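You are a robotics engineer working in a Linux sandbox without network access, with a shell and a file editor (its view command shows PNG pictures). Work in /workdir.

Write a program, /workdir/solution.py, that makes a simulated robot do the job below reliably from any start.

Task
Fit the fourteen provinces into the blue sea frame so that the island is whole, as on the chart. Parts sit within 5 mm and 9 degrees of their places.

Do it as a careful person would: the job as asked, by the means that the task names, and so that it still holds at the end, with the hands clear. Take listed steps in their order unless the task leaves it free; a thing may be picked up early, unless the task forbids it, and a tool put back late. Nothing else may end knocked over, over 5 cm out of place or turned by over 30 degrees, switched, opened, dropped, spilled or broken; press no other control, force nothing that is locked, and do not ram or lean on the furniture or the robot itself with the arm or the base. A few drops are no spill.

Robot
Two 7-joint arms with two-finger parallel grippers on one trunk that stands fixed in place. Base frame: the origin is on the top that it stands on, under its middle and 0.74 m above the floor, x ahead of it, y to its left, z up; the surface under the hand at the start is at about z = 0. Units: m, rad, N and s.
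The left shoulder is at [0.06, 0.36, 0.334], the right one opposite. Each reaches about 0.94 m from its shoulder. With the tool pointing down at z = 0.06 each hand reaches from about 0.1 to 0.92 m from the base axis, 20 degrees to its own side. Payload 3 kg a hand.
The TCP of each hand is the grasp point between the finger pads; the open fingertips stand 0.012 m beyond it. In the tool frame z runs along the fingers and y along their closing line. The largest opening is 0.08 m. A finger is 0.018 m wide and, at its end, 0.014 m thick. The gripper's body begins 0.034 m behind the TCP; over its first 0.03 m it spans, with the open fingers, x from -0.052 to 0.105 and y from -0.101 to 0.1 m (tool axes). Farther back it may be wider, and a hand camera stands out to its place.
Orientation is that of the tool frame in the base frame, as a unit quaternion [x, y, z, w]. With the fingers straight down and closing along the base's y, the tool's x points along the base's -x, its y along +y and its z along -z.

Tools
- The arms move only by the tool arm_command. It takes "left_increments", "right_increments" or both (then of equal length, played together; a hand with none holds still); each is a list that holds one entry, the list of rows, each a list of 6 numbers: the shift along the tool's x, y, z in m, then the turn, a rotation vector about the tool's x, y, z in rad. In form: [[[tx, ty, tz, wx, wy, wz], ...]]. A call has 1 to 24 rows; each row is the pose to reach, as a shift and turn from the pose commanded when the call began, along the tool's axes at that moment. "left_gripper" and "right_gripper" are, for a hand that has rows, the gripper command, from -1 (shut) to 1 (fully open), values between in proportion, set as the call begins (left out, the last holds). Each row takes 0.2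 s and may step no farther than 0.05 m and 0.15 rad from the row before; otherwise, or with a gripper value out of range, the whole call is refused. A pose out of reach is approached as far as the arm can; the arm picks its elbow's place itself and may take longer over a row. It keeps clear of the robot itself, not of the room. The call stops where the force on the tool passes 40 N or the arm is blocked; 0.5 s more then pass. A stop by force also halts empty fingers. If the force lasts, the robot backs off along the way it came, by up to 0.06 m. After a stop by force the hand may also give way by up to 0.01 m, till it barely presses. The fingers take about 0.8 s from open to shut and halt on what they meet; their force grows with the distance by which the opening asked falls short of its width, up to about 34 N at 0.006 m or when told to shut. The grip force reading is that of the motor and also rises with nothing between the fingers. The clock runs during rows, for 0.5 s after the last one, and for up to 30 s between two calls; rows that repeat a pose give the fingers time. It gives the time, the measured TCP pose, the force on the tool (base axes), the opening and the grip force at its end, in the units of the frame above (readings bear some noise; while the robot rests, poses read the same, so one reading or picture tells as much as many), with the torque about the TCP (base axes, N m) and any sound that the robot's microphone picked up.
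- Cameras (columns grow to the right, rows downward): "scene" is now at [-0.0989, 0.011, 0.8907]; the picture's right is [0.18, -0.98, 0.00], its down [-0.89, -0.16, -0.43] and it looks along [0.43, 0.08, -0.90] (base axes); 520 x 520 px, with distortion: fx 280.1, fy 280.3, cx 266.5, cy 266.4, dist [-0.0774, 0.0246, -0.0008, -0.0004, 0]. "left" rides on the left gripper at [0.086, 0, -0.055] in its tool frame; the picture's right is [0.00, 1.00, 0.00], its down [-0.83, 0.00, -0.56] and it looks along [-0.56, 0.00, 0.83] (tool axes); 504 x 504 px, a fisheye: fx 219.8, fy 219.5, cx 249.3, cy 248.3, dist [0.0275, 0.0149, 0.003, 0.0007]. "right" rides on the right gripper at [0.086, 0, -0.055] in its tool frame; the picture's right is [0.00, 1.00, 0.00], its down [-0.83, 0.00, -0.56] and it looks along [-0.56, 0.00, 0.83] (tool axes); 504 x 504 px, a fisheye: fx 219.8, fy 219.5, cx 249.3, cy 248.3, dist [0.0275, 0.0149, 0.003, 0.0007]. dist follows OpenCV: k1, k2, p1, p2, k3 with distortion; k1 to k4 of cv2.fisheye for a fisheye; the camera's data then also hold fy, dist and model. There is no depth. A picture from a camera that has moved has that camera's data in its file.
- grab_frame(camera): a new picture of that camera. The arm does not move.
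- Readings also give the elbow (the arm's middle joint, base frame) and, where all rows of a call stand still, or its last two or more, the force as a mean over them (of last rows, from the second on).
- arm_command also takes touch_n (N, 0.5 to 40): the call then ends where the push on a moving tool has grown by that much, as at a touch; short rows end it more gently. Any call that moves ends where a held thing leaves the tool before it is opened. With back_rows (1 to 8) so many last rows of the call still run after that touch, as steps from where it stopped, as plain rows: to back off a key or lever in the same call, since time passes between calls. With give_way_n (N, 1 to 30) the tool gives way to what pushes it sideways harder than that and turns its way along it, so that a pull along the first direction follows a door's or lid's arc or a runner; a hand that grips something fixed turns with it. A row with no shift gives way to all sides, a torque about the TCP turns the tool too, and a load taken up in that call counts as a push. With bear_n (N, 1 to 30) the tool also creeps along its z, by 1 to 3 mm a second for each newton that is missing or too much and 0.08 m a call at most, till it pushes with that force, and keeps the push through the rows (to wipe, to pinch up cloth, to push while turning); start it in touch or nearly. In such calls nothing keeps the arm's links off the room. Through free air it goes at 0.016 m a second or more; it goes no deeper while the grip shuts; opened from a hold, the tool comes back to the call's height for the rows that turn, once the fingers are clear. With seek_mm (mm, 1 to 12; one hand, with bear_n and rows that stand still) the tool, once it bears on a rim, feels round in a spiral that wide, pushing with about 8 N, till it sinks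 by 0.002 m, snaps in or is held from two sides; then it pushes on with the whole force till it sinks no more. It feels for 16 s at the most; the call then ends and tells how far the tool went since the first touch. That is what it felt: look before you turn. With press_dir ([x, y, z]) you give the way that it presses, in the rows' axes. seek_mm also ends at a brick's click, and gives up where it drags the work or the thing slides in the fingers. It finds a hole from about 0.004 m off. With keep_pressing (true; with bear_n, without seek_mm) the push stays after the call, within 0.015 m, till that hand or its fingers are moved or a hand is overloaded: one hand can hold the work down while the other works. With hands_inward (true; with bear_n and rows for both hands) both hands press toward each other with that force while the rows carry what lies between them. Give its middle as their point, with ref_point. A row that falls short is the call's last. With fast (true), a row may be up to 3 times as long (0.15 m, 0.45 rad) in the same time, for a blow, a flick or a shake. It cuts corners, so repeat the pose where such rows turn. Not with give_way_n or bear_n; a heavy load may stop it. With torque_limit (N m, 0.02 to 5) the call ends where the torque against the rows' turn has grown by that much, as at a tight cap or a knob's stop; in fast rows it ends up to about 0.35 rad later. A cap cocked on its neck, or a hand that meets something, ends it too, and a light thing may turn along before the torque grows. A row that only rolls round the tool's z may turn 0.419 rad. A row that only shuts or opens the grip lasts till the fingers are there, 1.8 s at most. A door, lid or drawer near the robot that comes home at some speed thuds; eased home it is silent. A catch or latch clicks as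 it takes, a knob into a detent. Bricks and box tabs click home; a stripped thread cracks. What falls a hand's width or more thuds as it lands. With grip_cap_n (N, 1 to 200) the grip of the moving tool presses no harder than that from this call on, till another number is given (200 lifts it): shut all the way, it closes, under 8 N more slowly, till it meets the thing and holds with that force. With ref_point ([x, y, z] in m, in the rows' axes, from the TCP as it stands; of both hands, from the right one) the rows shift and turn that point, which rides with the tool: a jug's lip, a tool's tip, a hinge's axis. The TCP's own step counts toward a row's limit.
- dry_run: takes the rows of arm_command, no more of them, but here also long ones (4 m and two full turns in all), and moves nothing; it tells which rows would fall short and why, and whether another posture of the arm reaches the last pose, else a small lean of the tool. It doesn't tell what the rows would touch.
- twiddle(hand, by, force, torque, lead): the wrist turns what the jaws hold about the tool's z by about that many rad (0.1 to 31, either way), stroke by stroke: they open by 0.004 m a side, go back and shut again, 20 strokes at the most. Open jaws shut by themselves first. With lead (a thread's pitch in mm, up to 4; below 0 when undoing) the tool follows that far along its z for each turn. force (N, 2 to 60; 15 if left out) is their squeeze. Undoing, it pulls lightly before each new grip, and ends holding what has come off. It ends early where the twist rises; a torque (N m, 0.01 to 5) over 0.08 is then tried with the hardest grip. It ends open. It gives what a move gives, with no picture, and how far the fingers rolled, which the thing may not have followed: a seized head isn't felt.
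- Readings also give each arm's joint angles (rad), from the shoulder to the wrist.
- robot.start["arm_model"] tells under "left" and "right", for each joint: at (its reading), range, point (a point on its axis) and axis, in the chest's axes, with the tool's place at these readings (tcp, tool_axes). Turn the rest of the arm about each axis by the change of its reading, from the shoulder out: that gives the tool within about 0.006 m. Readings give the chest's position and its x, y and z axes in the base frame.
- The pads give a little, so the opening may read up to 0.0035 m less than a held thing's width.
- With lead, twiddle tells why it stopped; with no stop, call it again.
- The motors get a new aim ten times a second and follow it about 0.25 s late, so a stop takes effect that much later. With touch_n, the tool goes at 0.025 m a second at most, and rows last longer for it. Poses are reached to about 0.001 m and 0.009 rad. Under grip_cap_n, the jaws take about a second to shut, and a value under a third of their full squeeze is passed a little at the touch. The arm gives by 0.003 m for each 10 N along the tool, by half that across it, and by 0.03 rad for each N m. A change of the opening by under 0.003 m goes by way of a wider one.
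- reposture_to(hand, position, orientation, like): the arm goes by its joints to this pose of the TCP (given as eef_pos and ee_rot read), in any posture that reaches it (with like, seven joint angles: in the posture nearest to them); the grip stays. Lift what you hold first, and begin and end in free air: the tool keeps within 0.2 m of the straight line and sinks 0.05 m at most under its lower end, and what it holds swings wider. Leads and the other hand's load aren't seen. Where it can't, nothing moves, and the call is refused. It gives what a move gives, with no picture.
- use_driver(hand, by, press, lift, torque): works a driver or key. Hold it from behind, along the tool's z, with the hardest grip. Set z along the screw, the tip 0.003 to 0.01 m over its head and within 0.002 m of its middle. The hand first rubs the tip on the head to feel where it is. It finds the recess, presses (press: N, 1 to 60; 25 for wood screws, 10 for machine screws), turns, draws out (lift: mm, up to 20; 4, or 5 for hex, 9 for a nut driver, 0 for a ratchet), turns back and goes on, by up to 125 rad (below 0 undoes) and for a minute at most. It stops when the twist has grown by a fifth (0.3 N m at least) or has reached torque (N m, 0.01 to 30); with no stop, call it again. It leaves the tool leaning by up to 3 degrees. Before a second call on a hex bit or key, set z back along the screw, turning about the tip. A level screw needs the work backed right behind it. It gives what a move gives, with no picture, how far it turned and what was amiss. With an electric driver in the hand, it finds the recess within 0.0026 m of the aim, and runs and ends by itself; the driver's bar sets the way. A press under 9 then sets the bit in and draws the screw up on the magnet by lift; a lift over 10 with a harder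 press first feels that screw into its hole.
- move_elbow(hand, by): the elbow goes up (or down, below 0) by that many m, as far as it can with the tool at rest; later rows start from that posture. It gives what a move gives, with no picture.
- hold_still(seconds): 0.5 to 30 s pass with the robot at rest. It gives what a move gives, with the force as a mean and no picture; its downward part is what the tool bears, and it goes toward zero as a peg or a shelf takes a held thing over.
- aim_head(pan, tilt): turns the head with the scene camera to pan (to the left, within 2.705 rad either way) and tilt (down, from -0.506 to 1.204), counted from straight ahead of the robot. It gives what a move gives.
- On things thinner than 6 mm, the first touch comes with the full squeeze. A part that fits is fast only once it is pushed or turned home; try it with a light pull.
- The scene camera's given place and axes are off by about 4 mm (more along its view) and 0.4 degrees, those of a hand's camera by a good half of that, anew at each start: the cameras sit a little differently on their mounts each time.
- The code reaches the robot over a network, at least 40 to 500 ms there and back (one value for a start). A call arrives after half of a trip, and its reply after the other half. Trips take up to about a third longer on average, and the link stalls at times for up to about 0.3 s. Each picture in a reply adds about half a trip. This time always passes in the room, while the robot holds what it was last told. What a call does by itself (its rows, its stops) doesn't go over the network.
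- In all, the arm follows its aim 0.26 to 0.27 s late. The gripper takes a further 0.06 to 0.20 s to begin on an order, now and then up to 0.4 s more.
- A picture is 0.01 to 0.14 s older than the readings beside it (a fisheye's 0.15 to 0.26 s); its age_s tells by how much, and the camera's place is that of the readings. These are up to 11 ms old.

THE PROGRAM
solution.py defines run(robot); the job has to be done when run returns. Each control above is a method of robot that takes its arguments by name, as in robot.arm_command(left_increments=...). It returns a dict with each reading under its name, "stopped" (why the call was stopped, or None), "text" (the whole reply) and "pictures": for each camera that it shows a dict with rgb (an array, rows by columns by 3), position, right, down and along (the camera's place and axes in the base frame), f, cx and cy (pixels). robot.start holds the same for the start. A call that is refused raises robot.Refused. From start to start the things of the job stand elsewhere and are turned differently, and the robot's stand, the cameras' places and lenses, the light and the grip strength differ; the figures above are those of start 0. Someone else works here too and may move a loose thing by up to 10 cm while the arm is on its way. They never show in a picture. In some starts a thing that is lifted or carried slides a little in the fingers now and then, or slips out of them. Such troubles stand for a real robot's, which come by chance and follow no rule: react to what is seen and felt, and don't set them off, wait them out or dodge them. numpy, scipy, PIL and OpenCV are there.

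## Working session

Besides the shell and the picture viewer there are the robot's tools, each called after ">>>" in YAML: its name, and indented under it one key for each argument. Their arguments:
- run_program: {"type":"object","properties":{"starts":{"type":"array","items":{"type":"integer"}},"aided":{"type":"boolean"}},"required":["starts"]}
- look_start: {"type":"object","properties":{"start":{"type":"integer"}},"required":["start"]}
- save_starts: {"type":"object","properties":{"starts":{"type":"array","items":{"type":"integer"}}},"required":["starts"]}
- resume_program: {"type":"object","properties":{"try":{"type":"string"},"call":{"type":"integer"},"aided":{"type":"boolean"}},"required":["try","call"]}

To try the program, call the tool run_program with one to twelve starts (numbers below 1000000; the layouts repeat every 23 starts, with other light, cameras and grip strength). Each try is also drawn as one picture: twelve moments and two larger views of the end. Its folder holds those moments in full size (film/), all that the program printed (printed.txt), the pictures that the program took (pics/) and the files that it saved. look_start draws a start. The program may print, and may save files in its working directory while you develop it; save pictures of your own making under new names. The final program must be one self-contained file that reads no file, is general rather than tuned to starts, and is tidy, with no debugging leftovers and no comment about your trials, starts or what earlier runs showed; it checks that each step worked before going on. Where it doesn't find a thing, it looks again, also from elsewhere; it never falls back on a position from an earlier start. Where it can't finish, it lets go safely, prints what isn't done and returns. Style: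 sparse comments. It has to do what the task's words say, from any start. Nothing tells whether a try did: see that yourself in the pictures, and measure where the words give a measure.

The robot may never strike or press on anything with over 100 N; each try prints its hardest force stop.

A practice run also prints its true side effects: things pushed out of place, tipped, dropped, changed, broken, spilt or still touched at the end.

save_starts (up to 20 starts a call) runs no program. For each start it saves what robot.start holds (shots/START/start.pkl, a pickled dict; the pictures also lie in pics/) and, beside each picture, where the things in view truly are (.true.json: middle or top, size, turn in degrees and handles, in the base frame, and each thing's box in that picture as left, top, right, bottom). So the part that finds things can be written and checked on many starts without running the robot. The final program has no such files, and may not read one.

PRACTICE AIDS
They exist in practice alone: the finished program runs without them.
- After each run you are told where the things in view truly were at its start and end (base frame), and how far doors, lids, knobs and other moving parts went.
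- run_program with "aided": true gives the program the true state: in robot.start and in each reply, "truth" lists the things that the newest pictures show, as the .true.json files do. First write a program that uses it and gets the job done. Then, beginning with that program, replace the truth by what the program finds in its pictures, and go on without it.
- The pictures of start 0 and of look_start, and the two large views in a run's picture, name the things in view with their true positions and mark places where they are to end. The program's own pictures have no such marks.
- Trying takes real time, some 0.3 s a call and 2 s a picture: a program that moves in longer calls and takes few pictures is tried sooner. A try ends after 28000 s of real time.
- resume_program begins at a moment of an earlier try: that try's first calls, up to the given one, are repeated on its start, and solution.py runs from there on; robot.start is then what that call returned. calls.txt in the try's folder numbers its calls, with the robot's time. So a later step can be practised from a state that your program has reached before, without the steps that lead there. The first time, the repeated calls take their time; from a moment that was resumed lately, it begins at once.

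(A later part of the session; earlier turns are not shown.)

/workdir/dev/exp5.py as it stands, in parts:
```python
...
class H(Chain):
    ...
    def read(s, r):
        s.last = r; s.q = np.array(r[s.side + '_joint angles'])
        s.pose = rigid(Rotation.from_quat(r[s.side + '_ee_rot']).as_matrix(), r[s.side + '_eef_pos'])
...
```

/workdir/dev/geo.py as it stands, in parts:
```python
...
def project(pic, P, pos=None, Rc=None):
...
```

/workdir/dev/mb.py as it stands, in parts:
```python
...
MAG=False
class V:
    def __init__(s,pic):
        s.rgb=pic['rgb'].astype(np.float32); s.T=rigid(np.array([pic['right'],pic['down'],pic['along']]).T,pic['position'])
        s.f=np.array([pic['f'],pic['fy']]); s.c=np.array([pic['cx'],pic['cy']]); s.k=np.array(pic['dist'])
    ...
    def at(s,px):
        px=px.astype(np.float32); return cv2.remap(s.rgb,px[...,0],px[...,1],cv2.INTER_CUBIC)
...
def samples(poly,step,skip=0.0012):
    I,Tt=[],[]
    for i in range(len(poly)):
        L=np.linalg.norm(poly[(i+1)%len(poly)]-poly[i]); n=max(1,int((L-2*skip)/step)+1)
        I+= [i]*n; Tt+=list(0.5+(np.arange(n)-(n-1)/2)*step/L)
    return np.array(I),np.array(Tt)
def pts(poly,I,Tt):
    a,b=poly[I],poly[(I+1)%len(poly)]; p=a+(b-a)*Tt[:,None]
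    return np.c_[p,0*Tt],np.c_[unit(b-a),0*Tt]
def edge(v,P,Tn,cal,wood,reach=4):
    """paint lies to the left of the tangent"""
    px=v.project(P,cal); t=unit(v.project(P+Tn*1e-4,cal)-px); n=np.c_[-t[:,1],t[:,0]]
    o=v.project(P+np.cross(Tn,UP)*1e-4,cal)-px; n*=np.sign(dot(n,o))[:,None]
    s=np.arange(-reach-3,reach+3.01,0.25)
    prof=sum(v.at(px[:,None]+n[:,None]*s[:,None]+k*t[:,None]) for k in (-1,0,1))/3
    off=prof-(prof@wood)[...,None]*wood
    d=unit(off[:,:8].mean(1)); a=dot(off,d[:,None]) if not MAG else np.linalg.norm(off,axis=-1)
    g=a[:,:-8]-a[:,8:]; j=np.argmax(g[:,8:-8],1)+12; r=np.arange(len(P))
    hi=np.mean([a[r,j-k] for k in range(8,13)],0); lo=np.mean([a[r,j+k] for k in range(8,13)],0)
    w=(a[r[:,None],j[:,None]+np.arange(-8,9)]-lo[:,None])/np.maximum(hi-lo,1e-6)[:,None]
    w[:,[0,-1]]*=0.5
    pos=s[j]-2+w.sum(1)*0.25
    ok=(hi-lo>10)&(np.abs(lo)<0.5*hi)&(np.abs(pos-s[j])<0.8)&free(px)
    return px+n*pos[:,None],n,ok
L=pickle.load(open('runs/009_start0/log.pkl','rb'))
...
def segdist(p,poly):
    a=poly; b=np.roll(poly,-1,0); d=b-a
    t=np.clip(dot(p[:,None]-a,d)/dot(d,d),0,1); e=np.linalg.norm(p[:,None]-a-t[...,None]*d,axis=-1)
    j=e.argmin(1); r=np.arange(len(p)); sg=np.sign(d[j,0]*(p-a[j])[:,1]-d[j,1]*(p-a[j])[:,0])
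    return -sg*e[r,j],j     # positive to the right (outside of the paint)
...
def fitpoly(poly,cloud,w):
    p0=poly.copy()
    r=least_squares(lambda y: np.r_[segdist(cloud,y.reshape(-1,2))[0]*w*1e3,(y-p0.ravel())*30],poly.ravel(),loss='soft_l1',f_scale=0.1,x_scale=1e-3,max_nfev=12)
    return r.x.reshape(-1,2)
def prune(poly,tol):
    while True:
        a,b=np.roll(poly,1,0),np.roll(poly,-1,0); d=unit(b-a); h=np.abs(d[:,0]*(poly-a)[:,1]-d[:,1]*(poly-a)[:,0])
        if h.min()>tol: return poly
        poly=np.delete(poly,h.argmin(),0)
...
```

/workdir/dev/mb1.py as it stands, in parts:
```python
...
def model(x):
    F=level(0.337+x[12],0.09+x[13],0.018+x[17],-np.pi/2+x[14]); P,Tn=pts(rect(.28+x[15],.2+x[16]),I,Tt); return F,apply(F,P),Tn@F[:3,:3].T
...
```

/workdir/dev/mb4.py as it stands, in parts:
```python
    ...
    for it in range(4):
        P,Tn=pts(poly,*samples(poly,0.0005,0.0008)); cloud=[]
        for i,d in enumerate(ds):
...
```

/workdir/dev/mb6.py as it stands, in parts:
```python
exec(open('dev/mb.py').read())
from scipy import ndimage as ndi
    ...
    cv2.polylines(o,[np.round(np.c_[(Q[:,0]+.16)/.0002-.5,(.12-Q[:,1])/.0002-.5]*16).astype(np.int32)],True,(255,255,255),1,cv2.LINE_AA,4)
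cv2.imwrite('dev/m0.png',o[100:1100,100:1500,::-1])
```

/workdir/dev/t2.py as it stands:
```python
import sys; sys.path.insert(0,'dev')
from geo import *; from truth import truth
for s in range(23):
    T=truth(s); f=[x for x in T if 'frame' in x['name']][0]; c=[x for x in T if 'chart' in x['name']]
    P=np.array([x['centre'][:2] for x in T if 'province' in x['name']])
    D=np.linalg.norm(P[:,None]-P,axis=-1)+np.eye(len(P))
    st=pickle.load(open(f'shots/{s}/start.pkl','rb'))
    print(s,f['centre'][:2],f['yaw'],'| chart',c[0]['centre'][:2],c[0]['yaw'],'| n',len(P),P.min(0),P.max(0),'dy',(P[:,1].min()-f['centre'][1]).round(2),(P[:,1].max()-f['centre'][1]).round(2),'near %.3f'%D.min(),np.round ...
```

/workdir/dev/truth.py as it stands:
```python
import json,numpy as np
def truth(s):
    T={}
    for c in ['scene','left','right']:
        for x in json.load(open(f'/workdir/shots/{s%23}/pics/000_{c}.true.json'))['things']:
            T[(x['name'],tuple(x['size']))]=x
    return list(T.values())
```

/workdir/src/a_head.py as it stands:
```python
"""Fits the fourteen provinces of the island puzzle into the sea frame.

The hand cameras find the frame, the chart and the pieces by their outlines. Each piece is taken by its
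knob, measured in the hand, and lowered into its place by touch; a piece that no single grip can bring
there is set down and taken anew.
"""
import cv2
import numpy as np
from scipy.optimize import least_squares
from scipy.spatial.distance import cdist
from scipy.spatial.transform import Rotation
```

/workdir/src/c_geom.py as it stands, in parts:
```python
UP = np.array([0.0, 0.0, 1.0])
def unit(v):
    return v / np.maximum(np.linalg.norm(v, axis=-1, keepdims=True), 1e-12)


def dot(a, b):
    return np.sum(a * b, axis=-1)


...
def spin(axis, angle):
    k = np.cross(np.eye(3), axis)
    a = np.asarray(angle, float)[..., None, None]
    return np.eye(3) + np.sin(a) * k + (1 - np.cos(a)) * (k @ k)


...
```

```bash
cd /workdir; sed -i "s/c=\[x for x in T if 'chart' in x\['name'\]\]/c=[x for x in T if 'chart' in x['name']] or [dict(centre=[0,0],yaw=0)]/" dev/t2.py; python3 dev/t2.py; cat > dev/t3.py <<'E'
import sys; sys.path.insert(0,'dev')
from geo import *; from truth import truth
import json
F={}
for s in range(23):
    st=pickle.load(open(f'shots/{s}/start.pkl','rb'))
    for cam in ('left','right'):
        pic=st['pictures'][cam]; pic={k:(np.array(v) if k!='model' else v) for k,v in pic.items()}
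        for x in truth(s):
            if 'province' not in x['name'] and 'frame' not in x['name']: continue
            an=np.linspace(0,6.28,24,endpoint=False); U=np.c_[np.cos(an),np.sin(an),0*an]; c=np.array(x['centre'][:2]+[0.008])
            if np.linalg.norm(c[:2]-pic['position'][:2])>0.33: continue
            a=project(pic,c+U*0.016); b=project(pic,c+U*0.05)
            if 'frame' in x['name']:
                t=np.radians(x['yaw']); R=np.array([[np.cos(t),-np.sin(t)],[np.sin(t),np.cos(t)]]); q=np.array([[-.12,.08],[-.11,.07],[-.12,-.09],[.11,-.09],[.06,-.085]])
                a=project(pic,c+np.c_[q@R.T,np.full(5,.01)]); b=project(pic,c+np.c_[q@R.T*1.35,np.zeros(5)])
            ab=np.vstack([a,b])
            if (np.hypot(*(ab-251).T)>245).any() or ab[:,1].max()>295: continue
            g=lambda p: np.median(pic['rgb'][p[:,1].round().astype(int),p[:,0].round().astype(int)],0)+4
            l=np.log(g(a)/g(b)); F.setdefault(x['name'].split()[0],[]).append([l[0]-l[1],l[2]-l[1],l.mean(),*g(b)])
for k,v in F.items():
    v=np.array(v); print(k,len(v)); print(np.percentile(v,[0,10,50,90,100],axis=0).round(2))
E
python3 dev/t3.py
```

```text
0 [0.337, 0.09] -90.0 | chart [0.641, 0.09] -90.0 | n 14 [ 0.112 -0.268] [0.572 0.516] dy -0.36 0.43 near 0.084 [0.5  0.24 0.28] [ 0.65 -0.24  0.25]
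1 [0.287, 0.24] -90.0 | chart [0.591, 0.24] -90.0 | n 14 [ 0.051 -0.122] [0.546 0.665] dy -0.36 0.43 near 0.097 [0.07 0.78 0.33] [0.64 0.04 0.29]
2 [0.361, 0.13] 1.0 | chart [0.649, 0.082] -91.0 | n 14 [ 0.129 -0.262] [0.6   0.535] dy -0.39 0.4 near 0.075 [0.5  0.27 0.3 ] [ 0.58 -0.06  0.32]
3 [0.33, -0.106] -89.0 | chart [0.641, -0.11] -90.0 | n 14 [ 0.116 -0.515] [0.627 0.367] dy -0.41 0.47 near 0.098 [0.52 0.08 0.32] [ 0.51 -0.38  0.3 ]
4 [0.337, 0.49] -90.0 | chart [0, 0] 0 | n 14 [0.083 0.158] [0.545 0.913] dy -0.33 0.42 near 0.096 [0.07 0.78 0.35] [0.64 0.04 0.3 ]
5 [0.296, -0.032] -5.0 | chart [0.646, -0.051] -91.0 | n 14 [ 0.087 -0.405] [0.498 0.315] dy -0.37 0.35 near 0.090 [0.56 0.05 0.25] [ 0.42 -0.31  0.27]
6 [0.332, 0.021] -91.0 | chart [0.641, 0.04] -90.0 | n 14 [ 0.07  -0.321] [0.558 0.513] dy -0.34 0.49 near 0.083 [0.52 0.37 0.28] [ 0.64 -0.11  0.31]
7 [0.337, 0.39] -90.0 | chart [0, 0] 0 | n 14 [0.095 0.065] [0.623 0.824] dy -0.32 0.43 near 0.098 [0.07 0.78 0.35] [0.61 0.06 0.26]
8 [0.371, -0.045] -79.0 | chart [0.612, -0.061] -90.0 | n 14 [ 0.144 -0.411] [0.677 0.412] dy -0.37 0.46 near 0.094 [0.6  0.27 0.34] [ 0.51 -0.27  0.3 ]
9 [0.35, -0.005] -93.0 | chart [0.587, 0.011] -93.0 | n 14 [ 0.128 -0.341] [0.63  0.464] dy -0.34 0.47 near 0.084 [0.5  0.16 0.35] [ 0.55 -0.28  0.29]
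10 [0.374, 0.019] -94.0 | chart [0.641, 0.04] -90.0 | n 14 [ 0.064 -0.371] [0.537 0.5  ] dy -0.39 0.48 near 0.084 [0.64 0.29 0.31] [ 0.57 -0.28  0.24]
11 [0.146, 0.194] -178.0 | chart [0.651, 0.293] -90.0 | n 13 [ 0.099 -0.1  ] [0.583 0.711] dy -0.29 0.52 near 0.089 [0.43 0.51 0.33] [0.6  0.04 0.29]
12 [0.38, 0.279] 0.0 | chart [0.644, 0.246] -88.0 | n 14 [ 0.044 -0.038] [0.572 0.77 ] dy -0.32 0.49 near 0.102 [0.42 0.52 0.34] [0.53 0.02 0.27]
13 [0.37, -0.095] -97.0 | chart [0.64, -0.163] -92.0 | n 14 [ 0.099 -0.455] [0.673 0.37 ] dy -0.36 0.46 near 0.099 [0.54 0.15 0.28] [ 0.49 -0.29  0.32]
14 [0.335, -0.018] -90.0 | chart [0.652, -0.013] -90.0 | n 14 [ 0.102 -0.434] [0.597 0.422] dy -0.42 0.44 near 0.070 [0.52 0.3  0.29] [ 0.55 -0.22  0.25]
15 [0.287, -0.06] -90.0 | chart [0.597, -0.091] -91.0 | n 14 [ 0.125 -0.417] [0.577 0.341] dy -0.36 0.4 near 0.087 [0.48 0.01 0.27] [ 0.52 -0.43  0.27]
16 [0.337, -0.01] -90.0 | chart [0.641, -0.01] -90.0 | n 14 [ 0.085 -0.376] [0.537 0.485] dy -0.37 0.5 near 0.081 [0.53 0.19 0.26] [ 0.56 -0.17  0.34]
17 [0.255, -0.021] -171.0 | chart [0.632, 0.0] -92.0 | n 14 [ 0.036 -0.32 ] [0.578 0.435] dy -0.3 0.46 near 0.101 [0.61 0.28 0.34] [ 0.57 -0.25  0.34]
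18 [0.373, 0.088] -89.0 | chart [0.635, 0.078] -89.0 | n 13 [ 0.143 -0.241] [0.592 0.499] dy -0.33 0.41 near 0.091 [0.55 0.33 0.31] [ 0.57 -0.06  0.25]
19 [0.336, 0.41] -169.0 | chart [0.646, 0.382] -89.0 | n 14 [0.122 0.047] [0.599 0.817] dy -0.36 0.41 near 0.081 [0.07 0.78 0.28] [0.55 0.08 0.34]
20 [0.337, 0.04] -90.0 | chart [0.624, -0.02] -91.0 | n 14 [ 0.085 -0.355] [0.613 0.524] dy -0.39 0.48 near 0.107 [0.56 0.28 0.32] [ 0.63 -0.15  0.25]
21 [0.366, 0.364] -90.0 | chart [0.641, 0.325] -92.0 | n 14 [ 0.061 -0.005] [0.469 0.83 ] dy -0.37 0.47 near 0.097 [0.07 0.78 0.35] [0.56 0.07 0.34]
22 [0.335, 0.028] -101.0 | chart [0.591, 0.04] -90.0 | n 14 [ 0.068 -0.36 ] [0.471 0.516] dy -0.39 0.49 near 0.087 [0.48 0.26 0.34] [ 0.6  -0.22  0.31]
green 10
[[ -0.52  -0.2   -0.29 138.    96.    56.5 ]
 [ -0.5   -0.18  -0.29 157.8  119.4   70.45]
 [ -0.47  -0.15  -0.27 175.25 129.    78.5 ]
 [ -0.42  -0.12  -0.24 208.05 156.35 101.  ]
 [ -0.35  -0.11  -0.22 208.5  159.5  101.  ]]
purple 31
[[  0.01   0.53  -0.15 138.5   99.    58.5 ]
 [  0.02   0.59  -0.13 142.   105.5   61.5 ]
 [  0.04   0.68  -0.1  168.5  125.    77.  ]
 [  0.06   0.73  -0.06 189.   147.    96.5 ]
 [  0.07   0.78   0.04 213.5  165.5  107.5 ]]
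red 33
[[  0.4    0.11  -0.41 128.    95.5   57.5 ]
 [  0.43   0.13  -0.36 140.2  100.2   61.  ]
 [  0.47   0.15  -0.29 156.5  115.    71.5 ]
 [  0.51   0.17  -0.23 176.1  137.8   88.5 ]
 [  0.52   0.19  -0.21 227.   176.   113.5 ]]
teal 17
[[ -0.86   0.19  -0.27 116.    85.    49.  ]
 [ -0.82   0.2   -0.25 127.5   92.7   56.6 ]
 [ -0.71   0.24  -0.2  168.   127.5   78.5 ]
 [ -0.67   0.28  -0.13 197.8  153.4   99.3 ]
 [ -0.65   0.28  -0.11 236.   181.   115.  ]]
orange 11
[[  0.13  -0.33  -0.2  138.    98.    59.  ]
 [  0.18  -0.33  -0.17 146.   105.    62.  ]
 [  0.19  -0.29  -0.12 164.   120.    71.  ]
 [  0.22  -0.26  -0.08 192.5  145.    91.5 ]
 [  0.23  -0.25  -0.06 202.   158.   106.  ]]
pink 31
[[  0.08   0.34   0.13 120.5   87.    52.  ]
 [  0.09   0.37   0.15 138.    98.5   58.5 ]
 [  0.11   0.4    0.17 166.5  123.5   78.5 ]
 [  0.13   0.44   0.25 204.5  153.    94.5 ]
 [  0.14   0.46   0.36 227.5  177.   122.  ]]
yellow 14
[[ -0.1   -0.46  -0.03 144.5  107.5   67.  ]
 [ -0.1   -0.42  -0.03 155.3  112.1   69.3 ]
 [ -0.07  -0.39   0.01 165.   123.75  78.5 ]
 [ -0.06  -0.37   0.03 187.1  144.05  92.2 ]
 [ -0.06  -0.35   0.04 198.   152.5  102.  ]]
```

```bash
cd /workdir; cat > dev/t4.py <<'E'
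exec(open('dev/mb.py').read())
ims=[]
for i in (28,50,57,36):
    d=L[i]; t=[t for t in d['truth'] if (t['name'],tuple(t['size']))==d['tag'][1:3]][0]
    c=d['v'].project(np.array(t['centre']),np.zeros(12)).astype(int)
    im=d['pic']['rgb'][c[1]-20:c[1]+80,c[0]-20:c[0]+80]
    y=cv2.cvtColor(im,cv2.COLOR_RGB2YCrCb).astype(float)
    off=im-(im@wood)[...,None]*wood; dd=unit(np.median(off[30:45,35:50].reshape(-1,3),0)); a=off@dd
    row=[im]+[np.repeat(np.clip(z,0,255)[...,None],3,2).astype(np.uint8) for z in (y[...,0]*1.5,(y[...,1]-128)*2+100,a/np.median(a[30:45,35:50])*128+64)]
    ims.append(np.hstack(row))
cv2.imwrite('dev/m0.png',cv2.resize(np.vstack(ims),None,fx=4,fy=4,interpolation=cv2.INTER_NEAREST)[...,::-1])
E
python3 dev/t4.py
```

```text
(no output)
```

View /workdir/dev/m0.png

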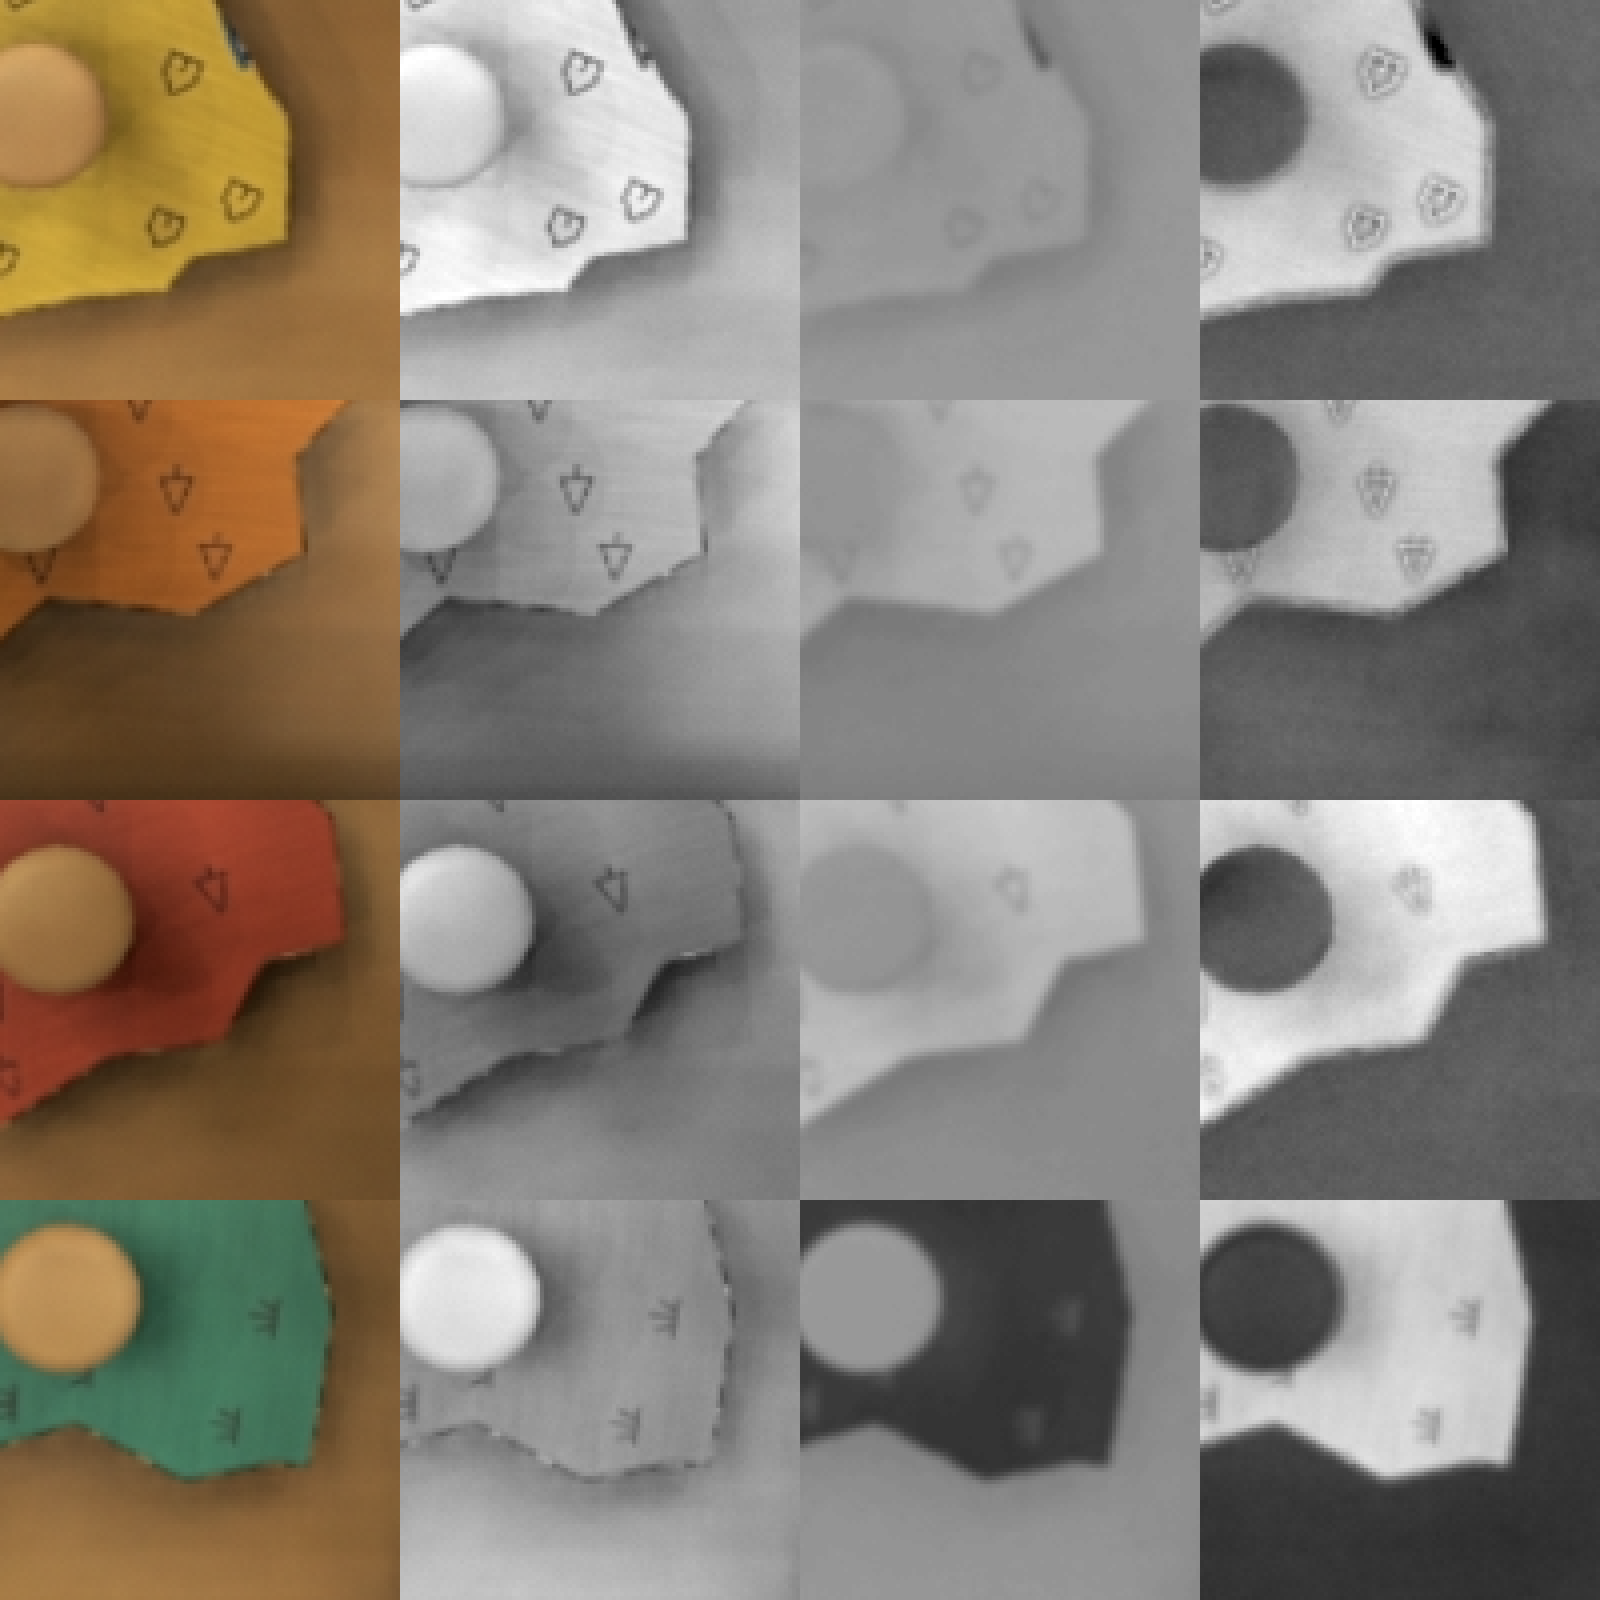

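```bash
cd /workdir; python3 - <<'E'
s=open('dev/mb.py').read()
s=s.replace("s.rgb=pic['rgb'].astype(np.float32);","s.rgb=pic['rgb'].astype(np.float32); Y=s.rgb@np.float32([.299,.587,.114]); s.rgb+=(cv2.GaussianBlur(Y,(0,0),1.0)-Y)[...,None];")
a=s.index("    s=np.arange(-reach-3"); b=s.index("    ok=(hi-lo")
s=s[:a]+"""    s=np.arange(-reach-4,reach+4.01,0.5)
    prof=sum(v.at(px[:,None]+n[:,None]*s[:,None]+k*t[:,None]) for k in (-1,0,1))/3
    off=prof-(prof@wood)[...,None]*wood
    d=unit(off[:,:4].mean(1)); a=dot(off,d[:,None]) if not MAG else np.linalg.norm(off,axis=-1)
    g=a[:,:-6]-a[:,6:]; j=np.argmax(g[:,5:-5],1)+8; r=np.arange(len(P))
    W=a[r[:,None],j[:,None]+np.arange(-7,8)]
    hi=W[:,:3].mean(1); lo=W[:,-3:].mean(1)
    pos=s[j]+0.5*((W[:,3:-3]-lo[:,None])/np.maximum(hi-lo,1e-6)[:,None]-0.5).sum(1)
"""+s[b:]
open('dev/mb.py','w').write(s)
s=open('dev/mb4.py').read().replace("samples(poly,0.0005,0.0008)","samples(poly,0.0005,0.0015)").replace("wood,3)\n            if it","wood,3 if it<2 else 1.5)\n            if it")
open('dev/mb4.py','w').write(s)
E
python3 dev/mb3.py | head -9;  python3 dev/mb4.py | grep -v '   z'; cp dev/m0.png dev/m1.png; python3 dev/mb6.py | tail -17
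```

```text
48 mad mm 0.08813725533954006
[ 1.4523  1.3261 -2.5727  3.0062  2.1403  3.3763  3.5036 -3.1086  2.7752 -1.9616 -0.3401  0.3017 -0.1751 -0.0495 -0.5028  3.1842]
[0.11 0.12 0.14 0.09 0.13 0.13 0.11 0.11 0.15 0.09 0.08 0.08 0.15 0.17 0.2  0.15 0.12]
47 mad mm 0.03079463848745631
[ 1.4154  1.2364 -2.6315  3.3507  1.3727  3.4775  4.0099 -5.2912  0.9449 -2.3218 -0.2967  0.211   0.0041 -0.0195 -0.1063 13.9364]
[0.07 0.06 0.05 0.05 0.05 0.06 0.06 0.05 0.1  0.06 0.05 0.07 0.07 0.08 0.09 0.07 0.05]
47 mad mm 0.02900821491360707
[ 1.4241  1.2256 -2.6413  3.4292  1.3956  3.511   4.0877 -5.1442  0.6144 -2.363  -0.2987  0.1942 -0.0054 -0.0052 -0.0274 16.6383]
[0.07 0.05 0.05 0.05 0.05 0.05 0.05 0.04 0.09 0.05 0.05 0.07 0.06 0.07 0.09 0.07 0.05]
yellow [0.056, 0.051] 14 mad 0.037 size [54.3137 50.8194] mid [0.1753 0.0651] knob [2.268  0.3697 6.9267] 7e-05 centroid [2.292 0.605]
green  [0.059, 0.061] 18 mad 0.035 size [57.4705 59.9276] mid [0.0135 0.0891] knob [-1.9212  3.8546  7.2603] 0.00011 centroid [-1.9297  3.6973]
pink p [0.07, 0.049] 15 mad 0.034 size [71.9412 48.6368] mid [-1.9471  0.1031] knob [-1.9507  2.112   6.928 ] 0.00011 centroid [-1.8581  2.2533]
orange [0.064, 0.063] 14 mad 0.037 size [62.9209 61.547 ] mid [-0.3931  0.0731] knob [-0.5378 -3.2571  6.8467] 0.00012 centroid [-0.5965 -3.1728]
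purple [0.059, 0.053] 16 mad 0.022 size [58.2167 51.7806] mid [-0.8438  0.2153] knob [-3.1543  1.2407  6.9516] 7e-05 centroid [-2.9622  1.3154]
red pr [0.062, 0.049] 17 mad 0.048 size [60.9999 48.0191] mid [0.1684 0.4578] knob [1.4275 1.6056 7.1038] 0.00013 centroid [1.5101 1.5928]
teal p [0.063, 0.062] 17 mad 0.021 size [62.1389 61.2546] mid [-0.016   0.2038] knob [-1.1698 -3.7727  7.0406] 9e-05 centroid [-1.194  -3.9176]
yellow [0.062, 0.06] 13 mad 0.049 size [61.6066 59.3553] mid [0.0811 0.3856] knob [1.9828 2.6125 6.9535] 0.00015 centroid [2.0759 2.7386]
green  [0.06, 0.064] 16 mad 0.029 size [59.2457 63.0529] mid [0.872  0.2536] knob [ 0.6913 -2.8377  7.0041] 0.00013 centroid [ 0.6892 -2.7349]
pink p [0.062, 0.054] 20 mad 0.034 size [62.1253 53.5421] mid [ 0.1292 -0.0687] knob [ 0.396  -0.1082  6.9049] 9e-05 centroid [ 0.3252 -0.0048]
orange [0.065, 0.051] 14 mad 0.039 size [65.7098 50.3306] mid [ 0.7638 -0.1381] knob [ 3.5153 -2.2452  7.016 ] 8e-05 centroid [ 3.6152 -2.1149]
red pr [0.057, 0.053] 14 mad 0.037 size [55.6954 51.7238] mid [-0.4674 -0.5124] knob [-0.7361  1.3991  7.04  ] 0.00012 centroid [-0.6939  1.3513]
purple [0.055, 0.064] 16 mad 0.024 size [54.7111 64.1824] mid [0.2642 0.4195] knob [3.6483 0.7118 6.9704] 0.00012 centroid [3.6872 0.7959]
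teal p [0.044, 0.062] 14 mad 0.039 size [43.202  61.2722] mid [-0.8748  0.4006] knob [0.0469 0.0686 7.002 ] 0.00013 centroid [0.0817 0.0234]
0.028530646656874017 [0.1122 1.4068]
0.028022105114624198 [0.1119 1.5072]
0.02809792096214491 [0.112  1.5257]
[[-44.202   59.3463  -2.3771   0.6289  -0.1889  -0.0177   1.0884]
 [  4.1493  54.3348   8.5182   0.8379  -0.0071   0.0971  -2.5231]
 [ 63.2283  61.7696  -0.1042   0.7235   0.2447   0.0254   4.9849]
 [-91.6856   5.7612  10.4677   0.6686  -0.3843  -0.2725   2.1586]
 [-43.7751 -23.279   -0.4397   0.6854  -0.2289  -0.4083  -0.6954]
 [-37.1097  17.9717  -5.1508   0.736   -0.2355  -0.0966   2.9876]
 [  8.4815  -9.823    4.5252   0.6789   0.0658  -0.2097   0.4907]
 [ 39.5792  20.4272  -5.5973   0.625    0.1302  -0.0102   0.6333]
 [ 93.597   17.4883   2.3652   0.7193   0.2959   0.0789  -1.7948]
 [-92.0369 -43.8299   4.404    0.6542  -0.3891  -0.3882   1.2202]
 [-31.3657 -61.4151  -7.0687   0.6249  -0.1445  -0.4617   0.6483]
 [ 14.8595 -55.2944  -2.7489   0.7586  -0.0584  -0.4536   0.746 ]
 [ 60.3976 -33.0126   9.5686   0.6524   0.1359  -0.255   -0.7688]
 [102.3496 -35.1579  -1.3595   0.7387   0.3797  -0.2783  -0.707 ]] 0.963026797348025
```

View /workdir/dev/m0.png

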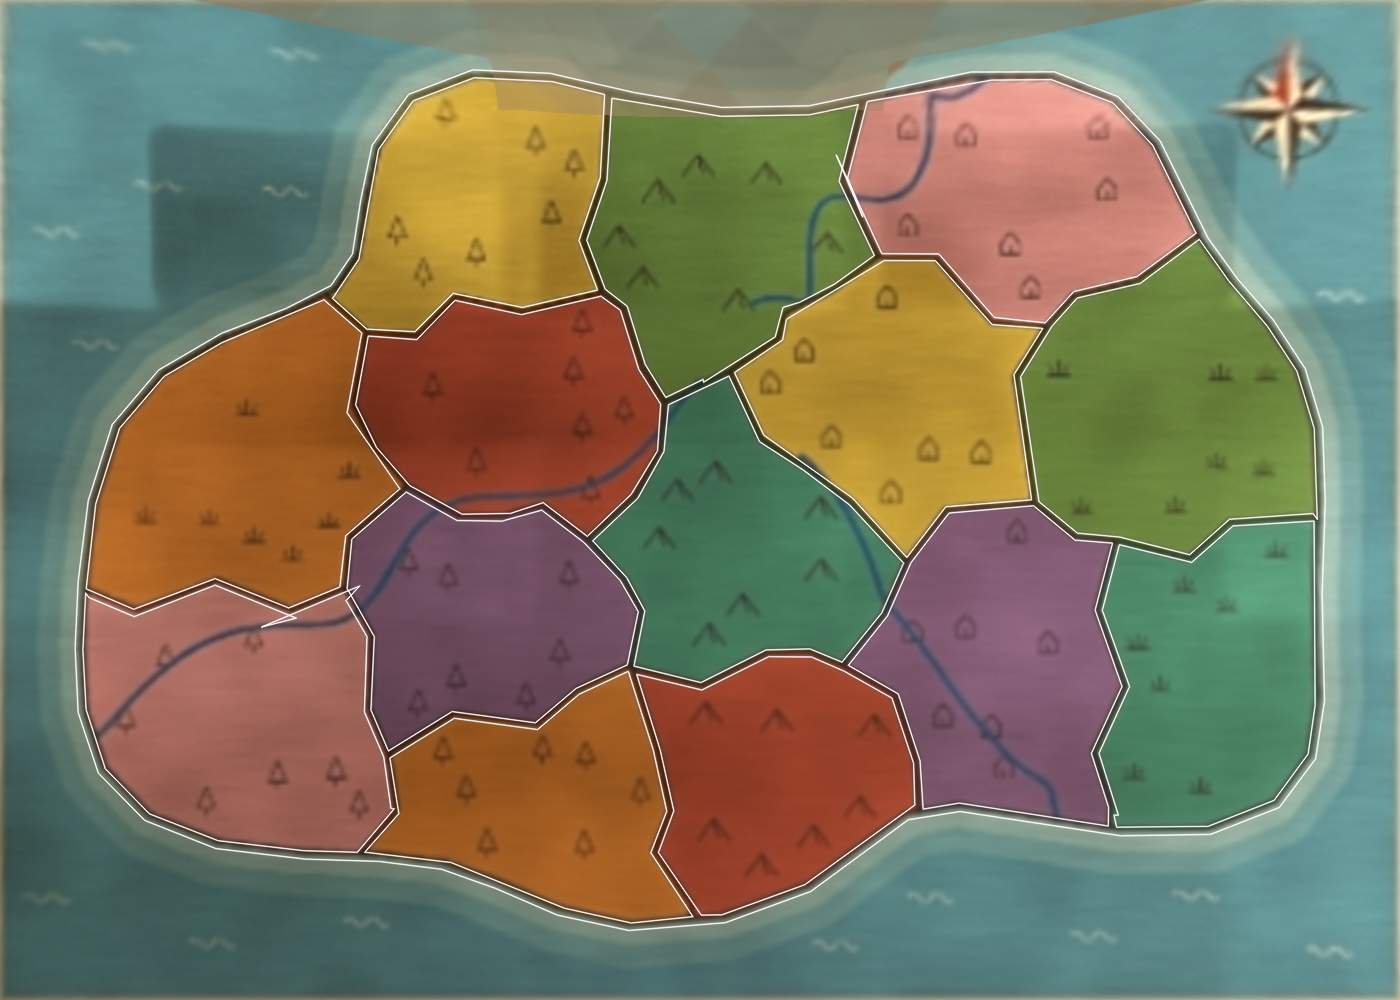

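```bash
cd /workdir; python3 - <<'E'
s=open('dev/mb4.py').read()
s=s.replace("SEED={","""SEED={2:[(770,169),(805,242),(862,242),(920,306),(970,311),(997,280),(1062,264),(1121,220),(1077,132),(1037,89),(974,66),(905,67),(790,89)],
9:[(417,826),(414,879),(417,940),(436,999),(480,1045),(549,1072),(637,1083),(689,1084),(724,1044),(716,989),(697,943),(699,868),(675,823),(622,846),(547,815),(466,846)],
1:[(450,39),(445,120),(424,181),(442,231),(465,249),(482,307),(503,340),(615,279),(621,252),(673,228),(715,199),(680,124),(700,45),(652,56),(562,57)],
13:[(477,1198),(460,1263),(487,1340),(456,1408),(473,1460),(473,1482),(566,1481),(633,1454),(667,1408),(675,1353),(672,1248),(674,1173),(592,1178),(549,1215)],
""").replace("samples(poly,0.0005,0.0015)","samples(poly,0.0005,0.0012)")
open('dev/mb4.py','w').write(s)
s=open('dev/mb.py').read().replace("(y-p0.ravel())*30]","(y-p0.ravel())*300]")
open('dev/mb.py','w').write(s)
E
python3 dev/mb4.py | grep -v '   z'; cp dev/m0.png dev/m1.png; python3 dev/mb6.py | tail -15
```

```text
yellow [0.056, 0.051] 14 mad 0.037 size [54.3193 50.8361] mid [0.1567 0.0551] knob [2.2682 0.3692 6.9269] 7e-05 centroid [2.291  0.6013]
green  [0.059, 0.061] 15 mad 0.041 size [57.4624 60.2403] mid [ 0.0103 -0.0563] knob [-1.9229  3.8585  7.2603] 0.00011 centroid [-1.9235  3.6979]
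pink p [0.07, 0.049] 13 mad 0.036 size [69.7735 48.6298] mid [-0.8792  0.1177] knob [-1.9681  2.1086  6.9288] 0.00011 centroid [-1.9067  2.2496]
orange [0.064, 0.063] 14 mad 0.038 size [62.9408 61.5507] mid [-0.3836  0.076 ] knob [-0.5381 -3.2581  6.847 ] 0.00012 centroid [-0.5901 -3.171 ]
purple [0.059, 0.053] 16 mad 0.021 size [58.2138 51.7753] mid [-0.8469  0.2146] knob [-3.1493  1.2411  6.9486] 7e-05 centroid [-2.9627  1.3158]
red pr [0.062, 0.049] 17 mad 0.047 size [61.1101 48.0031] mid [0.2292 0.4552] knob [1.4334 1.6039 7.1039] 0.00013 centroid [1.5088 1.5928]
teal p [0.063, 0.062] 19 mad 0.020 size [61.7521 61.2498] mid [0.1753 0.201 ] knob [-1.1711 -3.773   7.04  ] 9e-05 centroid [-1.1942 -3.9167]
yellow [0.062, 0.06] 13 mad 0.049 size [61.6315 59.3612] mid [0.1005 0.3996] knob [1.984  2.6156 6.9536] 0.00014 centroid [2.0711 2.7425]
green  [0.06, 0.064] 17 mad 0.030 size [59.3935 62.7728] mid [0.7837 0.1234] knob [ 0.6885 -2.8369  7.004 ] 0.00013 centroid [ 0.6805 -2.7347]
pink p [0.062, 0.054] 16 mad 0.034 size [61.6131 53.5419] mid [-0.1273 -0.0907] knob [ 0.3918 -0.1213  6.9044] 9e-05 centroid [ 0.2863 -0.0709]
orange [0.065, 0.051] 14 mad 0.040 size [65.7475 50.3159] mid [ 0.7331 -0.1404] knob [ 3.5139 -2.2446  7.0151] 8e-05 centroid [ 3.6093 -2.1173]
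red pr [0.057, 0.053] 14 mad 0.039 size [55.7001 51.7397] mid [-0.4884 -0.53  ] knob [-0.7373  1.3982  7.0398] 0.00012 centroid [-0.6978  1.3507]
purple [0.055, 0.064] 17 mad 0.024 size [54.7123 64.0483] mid [0.2659 0.4796] knob [3.6466 0.7124 6.9706] 0.00012 centroid [3.6824 0.8018]
teal p [0.044, 0.062] 14 mad 0.034 size [43.383  61.2804] mid [-0.7895  0.3999] knob [0.0477 0.0743 7.0023] 0.00013 centroid [0.0868 0.0308]
0.025946993898568534 [0.1027 0.3788]
[[-44.221   59.3708  -2.3417   0.6377  -0.214    0.008    0.9585]
 [  4.1501  54.3526   8.2117   0.8535   0.0092   0.1052  -2.2638]
 [ 63.2524  61.7846  -1.5262   0.7371   0.2635   0.035    5.0092]
 [-91.7122   5.7706  10.5564   0.6744  -0.4117  -0.2602   2.4806]
 [-43.795  -23.2875  -0.7814   0.6913  -0.261   -0.4119  -0.9972]
 [-37.1236  17.9857  -5.159    0.7405  -0.2744  -0.0897   2.0693]
 [  8.467   -9.8213   5.1288   0.6967   0.0584  -0.2042   0.6021]
 [ 39.5966  20.4261  -5.2018   0.6259   0.1527  -0.0103   0.8014]
 [ 93.6248  17.4826   2.239    0.7301   0.3432   0.0798  -0.7476]
 [-92.0724 -43.8425   4.1168   0.6581  -0.4351  -0.4043   1.5005]
 [-31.3923 -61.4354  -7.0458   0.6338  -0.1665  -0.4866   0.7896]
 [ 14.8535 -55.3234  -2.5733   0.7651  -0.0597  -0.4842   0.9663]
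 [ 60.4082 -33.0289   9.4077   0.6666   0.1376  -0.2617  -1.6125]
 [102.3799 -35.1793  -1.6844   0.7454   0.3929  -0.3024  -1.5721]] 0.9312296065430598
```

View /workdir/dev/m0.png

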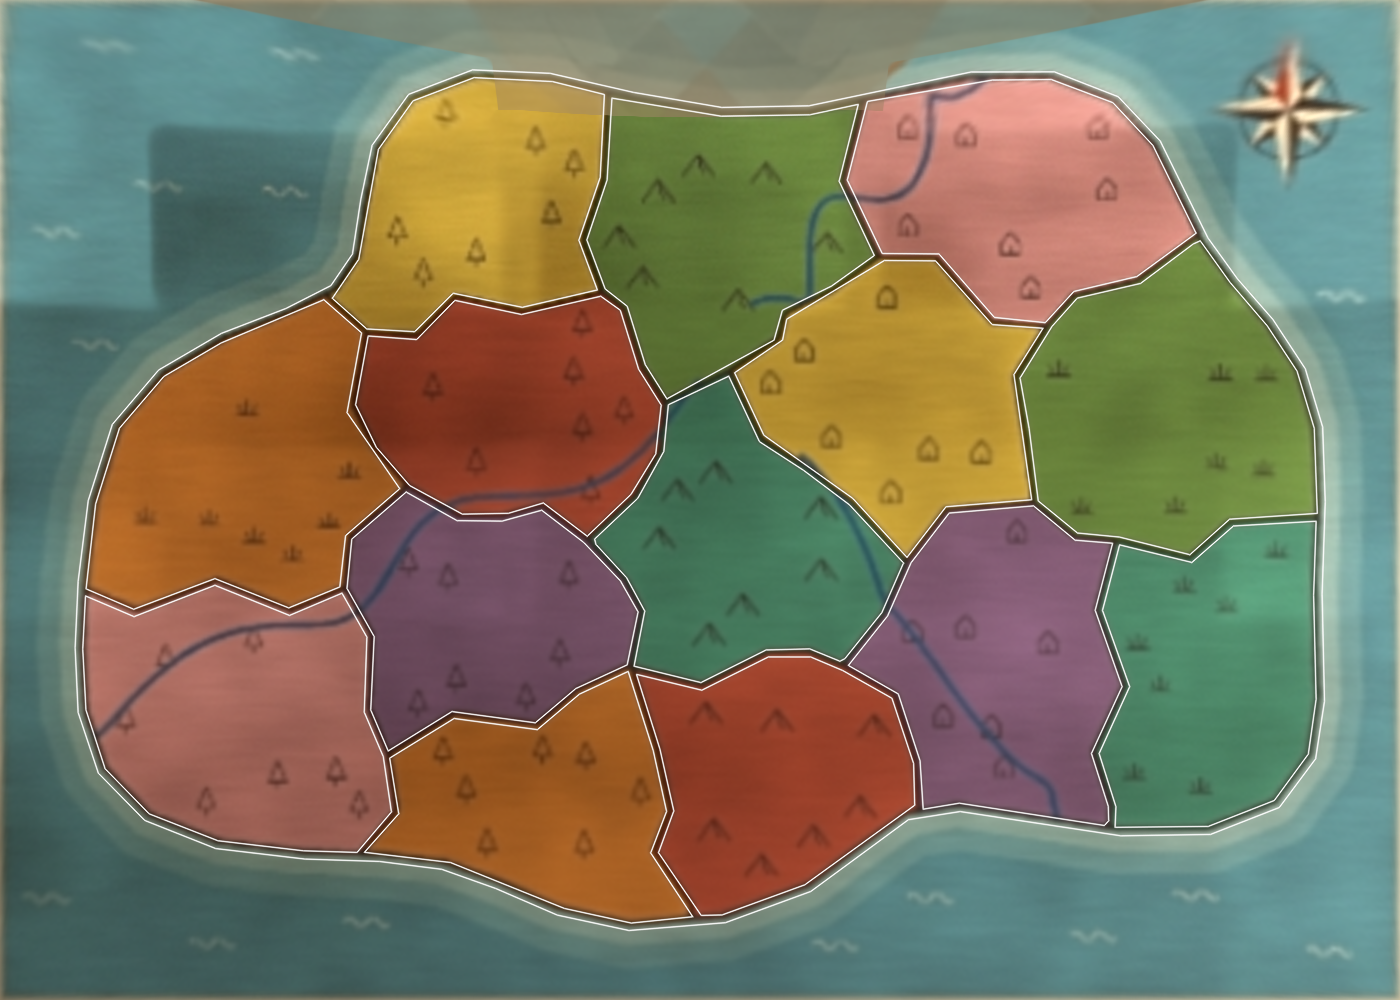

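```bash
cd /workdir; cat > dev/mb7.py <<'E'
exec(open('dev/mb.py').read())
import itertools, functools
from scipy import ndimage as ndi
cal,F,R,coast=pickle.load(open('dev/frame.pkl','rb')); PC=pickle.load(open('dev/pieces.pkl','rb'))
y,polys,Y=pickle.load(open('dev/jig.pkl','rb'))
def place(i,P): return P@spin(UP,y[3*i+2])[:2,:2].T+y[3*i:3*i+2]
def clean(p):
    while True:
        d=np.linalg.norm(np.roll(p,-1,0)-p,axis=1)
        if d.min()>0.002: return p
        j=d.argmin(); p[j]=(p[j]+p[(j+1)%len(p)])/2; p=np.delete(p,(j+1)%len(p),0)
Q=[prune(clean(place(i,polys[i])),0.00025) for i in range(14)]
print([len(q) for q in Q],len(coast))
K=y[:42].reshape(-1,3)[:,:2]
pickle.dump((Q,K,coast,R,[p['name'] for p in PC]),open('dev/model.pkl','wb'))
S=[np.vstack([pts(q,*samples(q,0.001,0.0005))[0][:,:2],q]) for q in Q]
nb=[[j for j in range(14) if j!=i and np.abs(segdist(S[i],Q[j])[0]).min()<0.008] for i in range(14)]
print(nb)
res=0.0002
@functools.lru_cache(None)
def clear(i,placed):
    m=np.zeros((600,600),np.uint8); to=lambda p: np.round(((p-K[i])/res+300)*16).astype(np.int32)
    cv2.fillPoly(m,[to(coast)],1,shift=4)
    for j in placed: cv2.fillPoly(m,[to(Q[j])],0,shift=4)
    D=cv2.distanceTransform(m,cv2.DIST_L2,5)*res
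    best=(0,)
    g=np.arange(-.005,.0051,.0005); O=np.stack(np.meshgrid(g,g),-1).reshape(-1,2); O=O[np.linalg.norm(O,axis=1)<=0.0051]
    for a in (0,):
        P=((S[i]-K[i])@spin(UP,a)[:2,:2].T+O[:,None])/res+300
        c=cv2.remap(D,P[...,0].astype(np.float32),P[...,1].astype(np.float32),cv2.INTER_LINEAR).min(1)
        if c.max()>best[0]: best=(c.max(),O[c.argmax()],a)
    return best
cost=lambda c: np.exp(-(c*1000-1.5)/0.5)
best={0:(0,[])}
for m in range(1,1<<14):
    o=[]
    for i in range(14):
        if m>>i&1:
            p=m^(1<<i); o.append((best[p][0]+cost(clear(i,tuple(j for j in nb[i] if p>>j&1))[0]),best[p][1]+[i]))
    best[m]=min(o)
order=best[(1<<14)-1][1]; print(order)
for k,i in enumerate(order):
    c=clear(i,tuple(j for j in nb[i] if j in order[:k])); print(i,PC[i]['name'],'%.2f'%(c[0]*1000),c[1]*1000,c[2])
E
time python3 dev/mb7.py
```

```text
[14, 15, 13, 14, 16, 17, 17, 13, 15, 16, 14, 14, 16, 14] 47
[[1, 3, 5], [0, 2, 5, 6, 7], [1, 7, 8], [0, 4, 5, 9], [3, 5, 6, 9, 10, 11], [0, 1, 3, 4, 6], [1, 4, 5, 7, 10, 11, 12], [1, 2, 6, 8, 12], [2, 7, 12, 13], [3, 4, 10], [4, 6, 9, 11], [4, 6, 10, 12], [6, 7, 8, 11, 13], [8, 12]]
[9, 3, 0, 5, 10, 11, 13, 8, 4, 6, 12, 7, 1, 2]
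9 pink 5.12 [3.5 3.5] 0
3 orange 1.41 [4.5 2. ] 0
0 yellow 2.64 [ 4.5 -2. ] 0
5 red 2.74 [ 4.  -2.5] 0
10 orange 3.19 [4.5 2. ] 0
11 red 2.73 [3.  3.5] 0
13 teal 4.72 [-3.   3.5] 0
8 green 2.86 [-4.   2.5] 0
4 purple 1.14 [-0. -0.] 0
6 teal 2.25 [4. 3.] 0
12 purple 1.17 [-0. -0.] 0
7 yellow 1.77 [-1.5  4.5] 0
1 green 1.30 [-0.   0.5] 0
2 pink 1.15 [-0. -0.] 0
real	0m7.395s
user	0m5.902s
sys	0m1.384s
```

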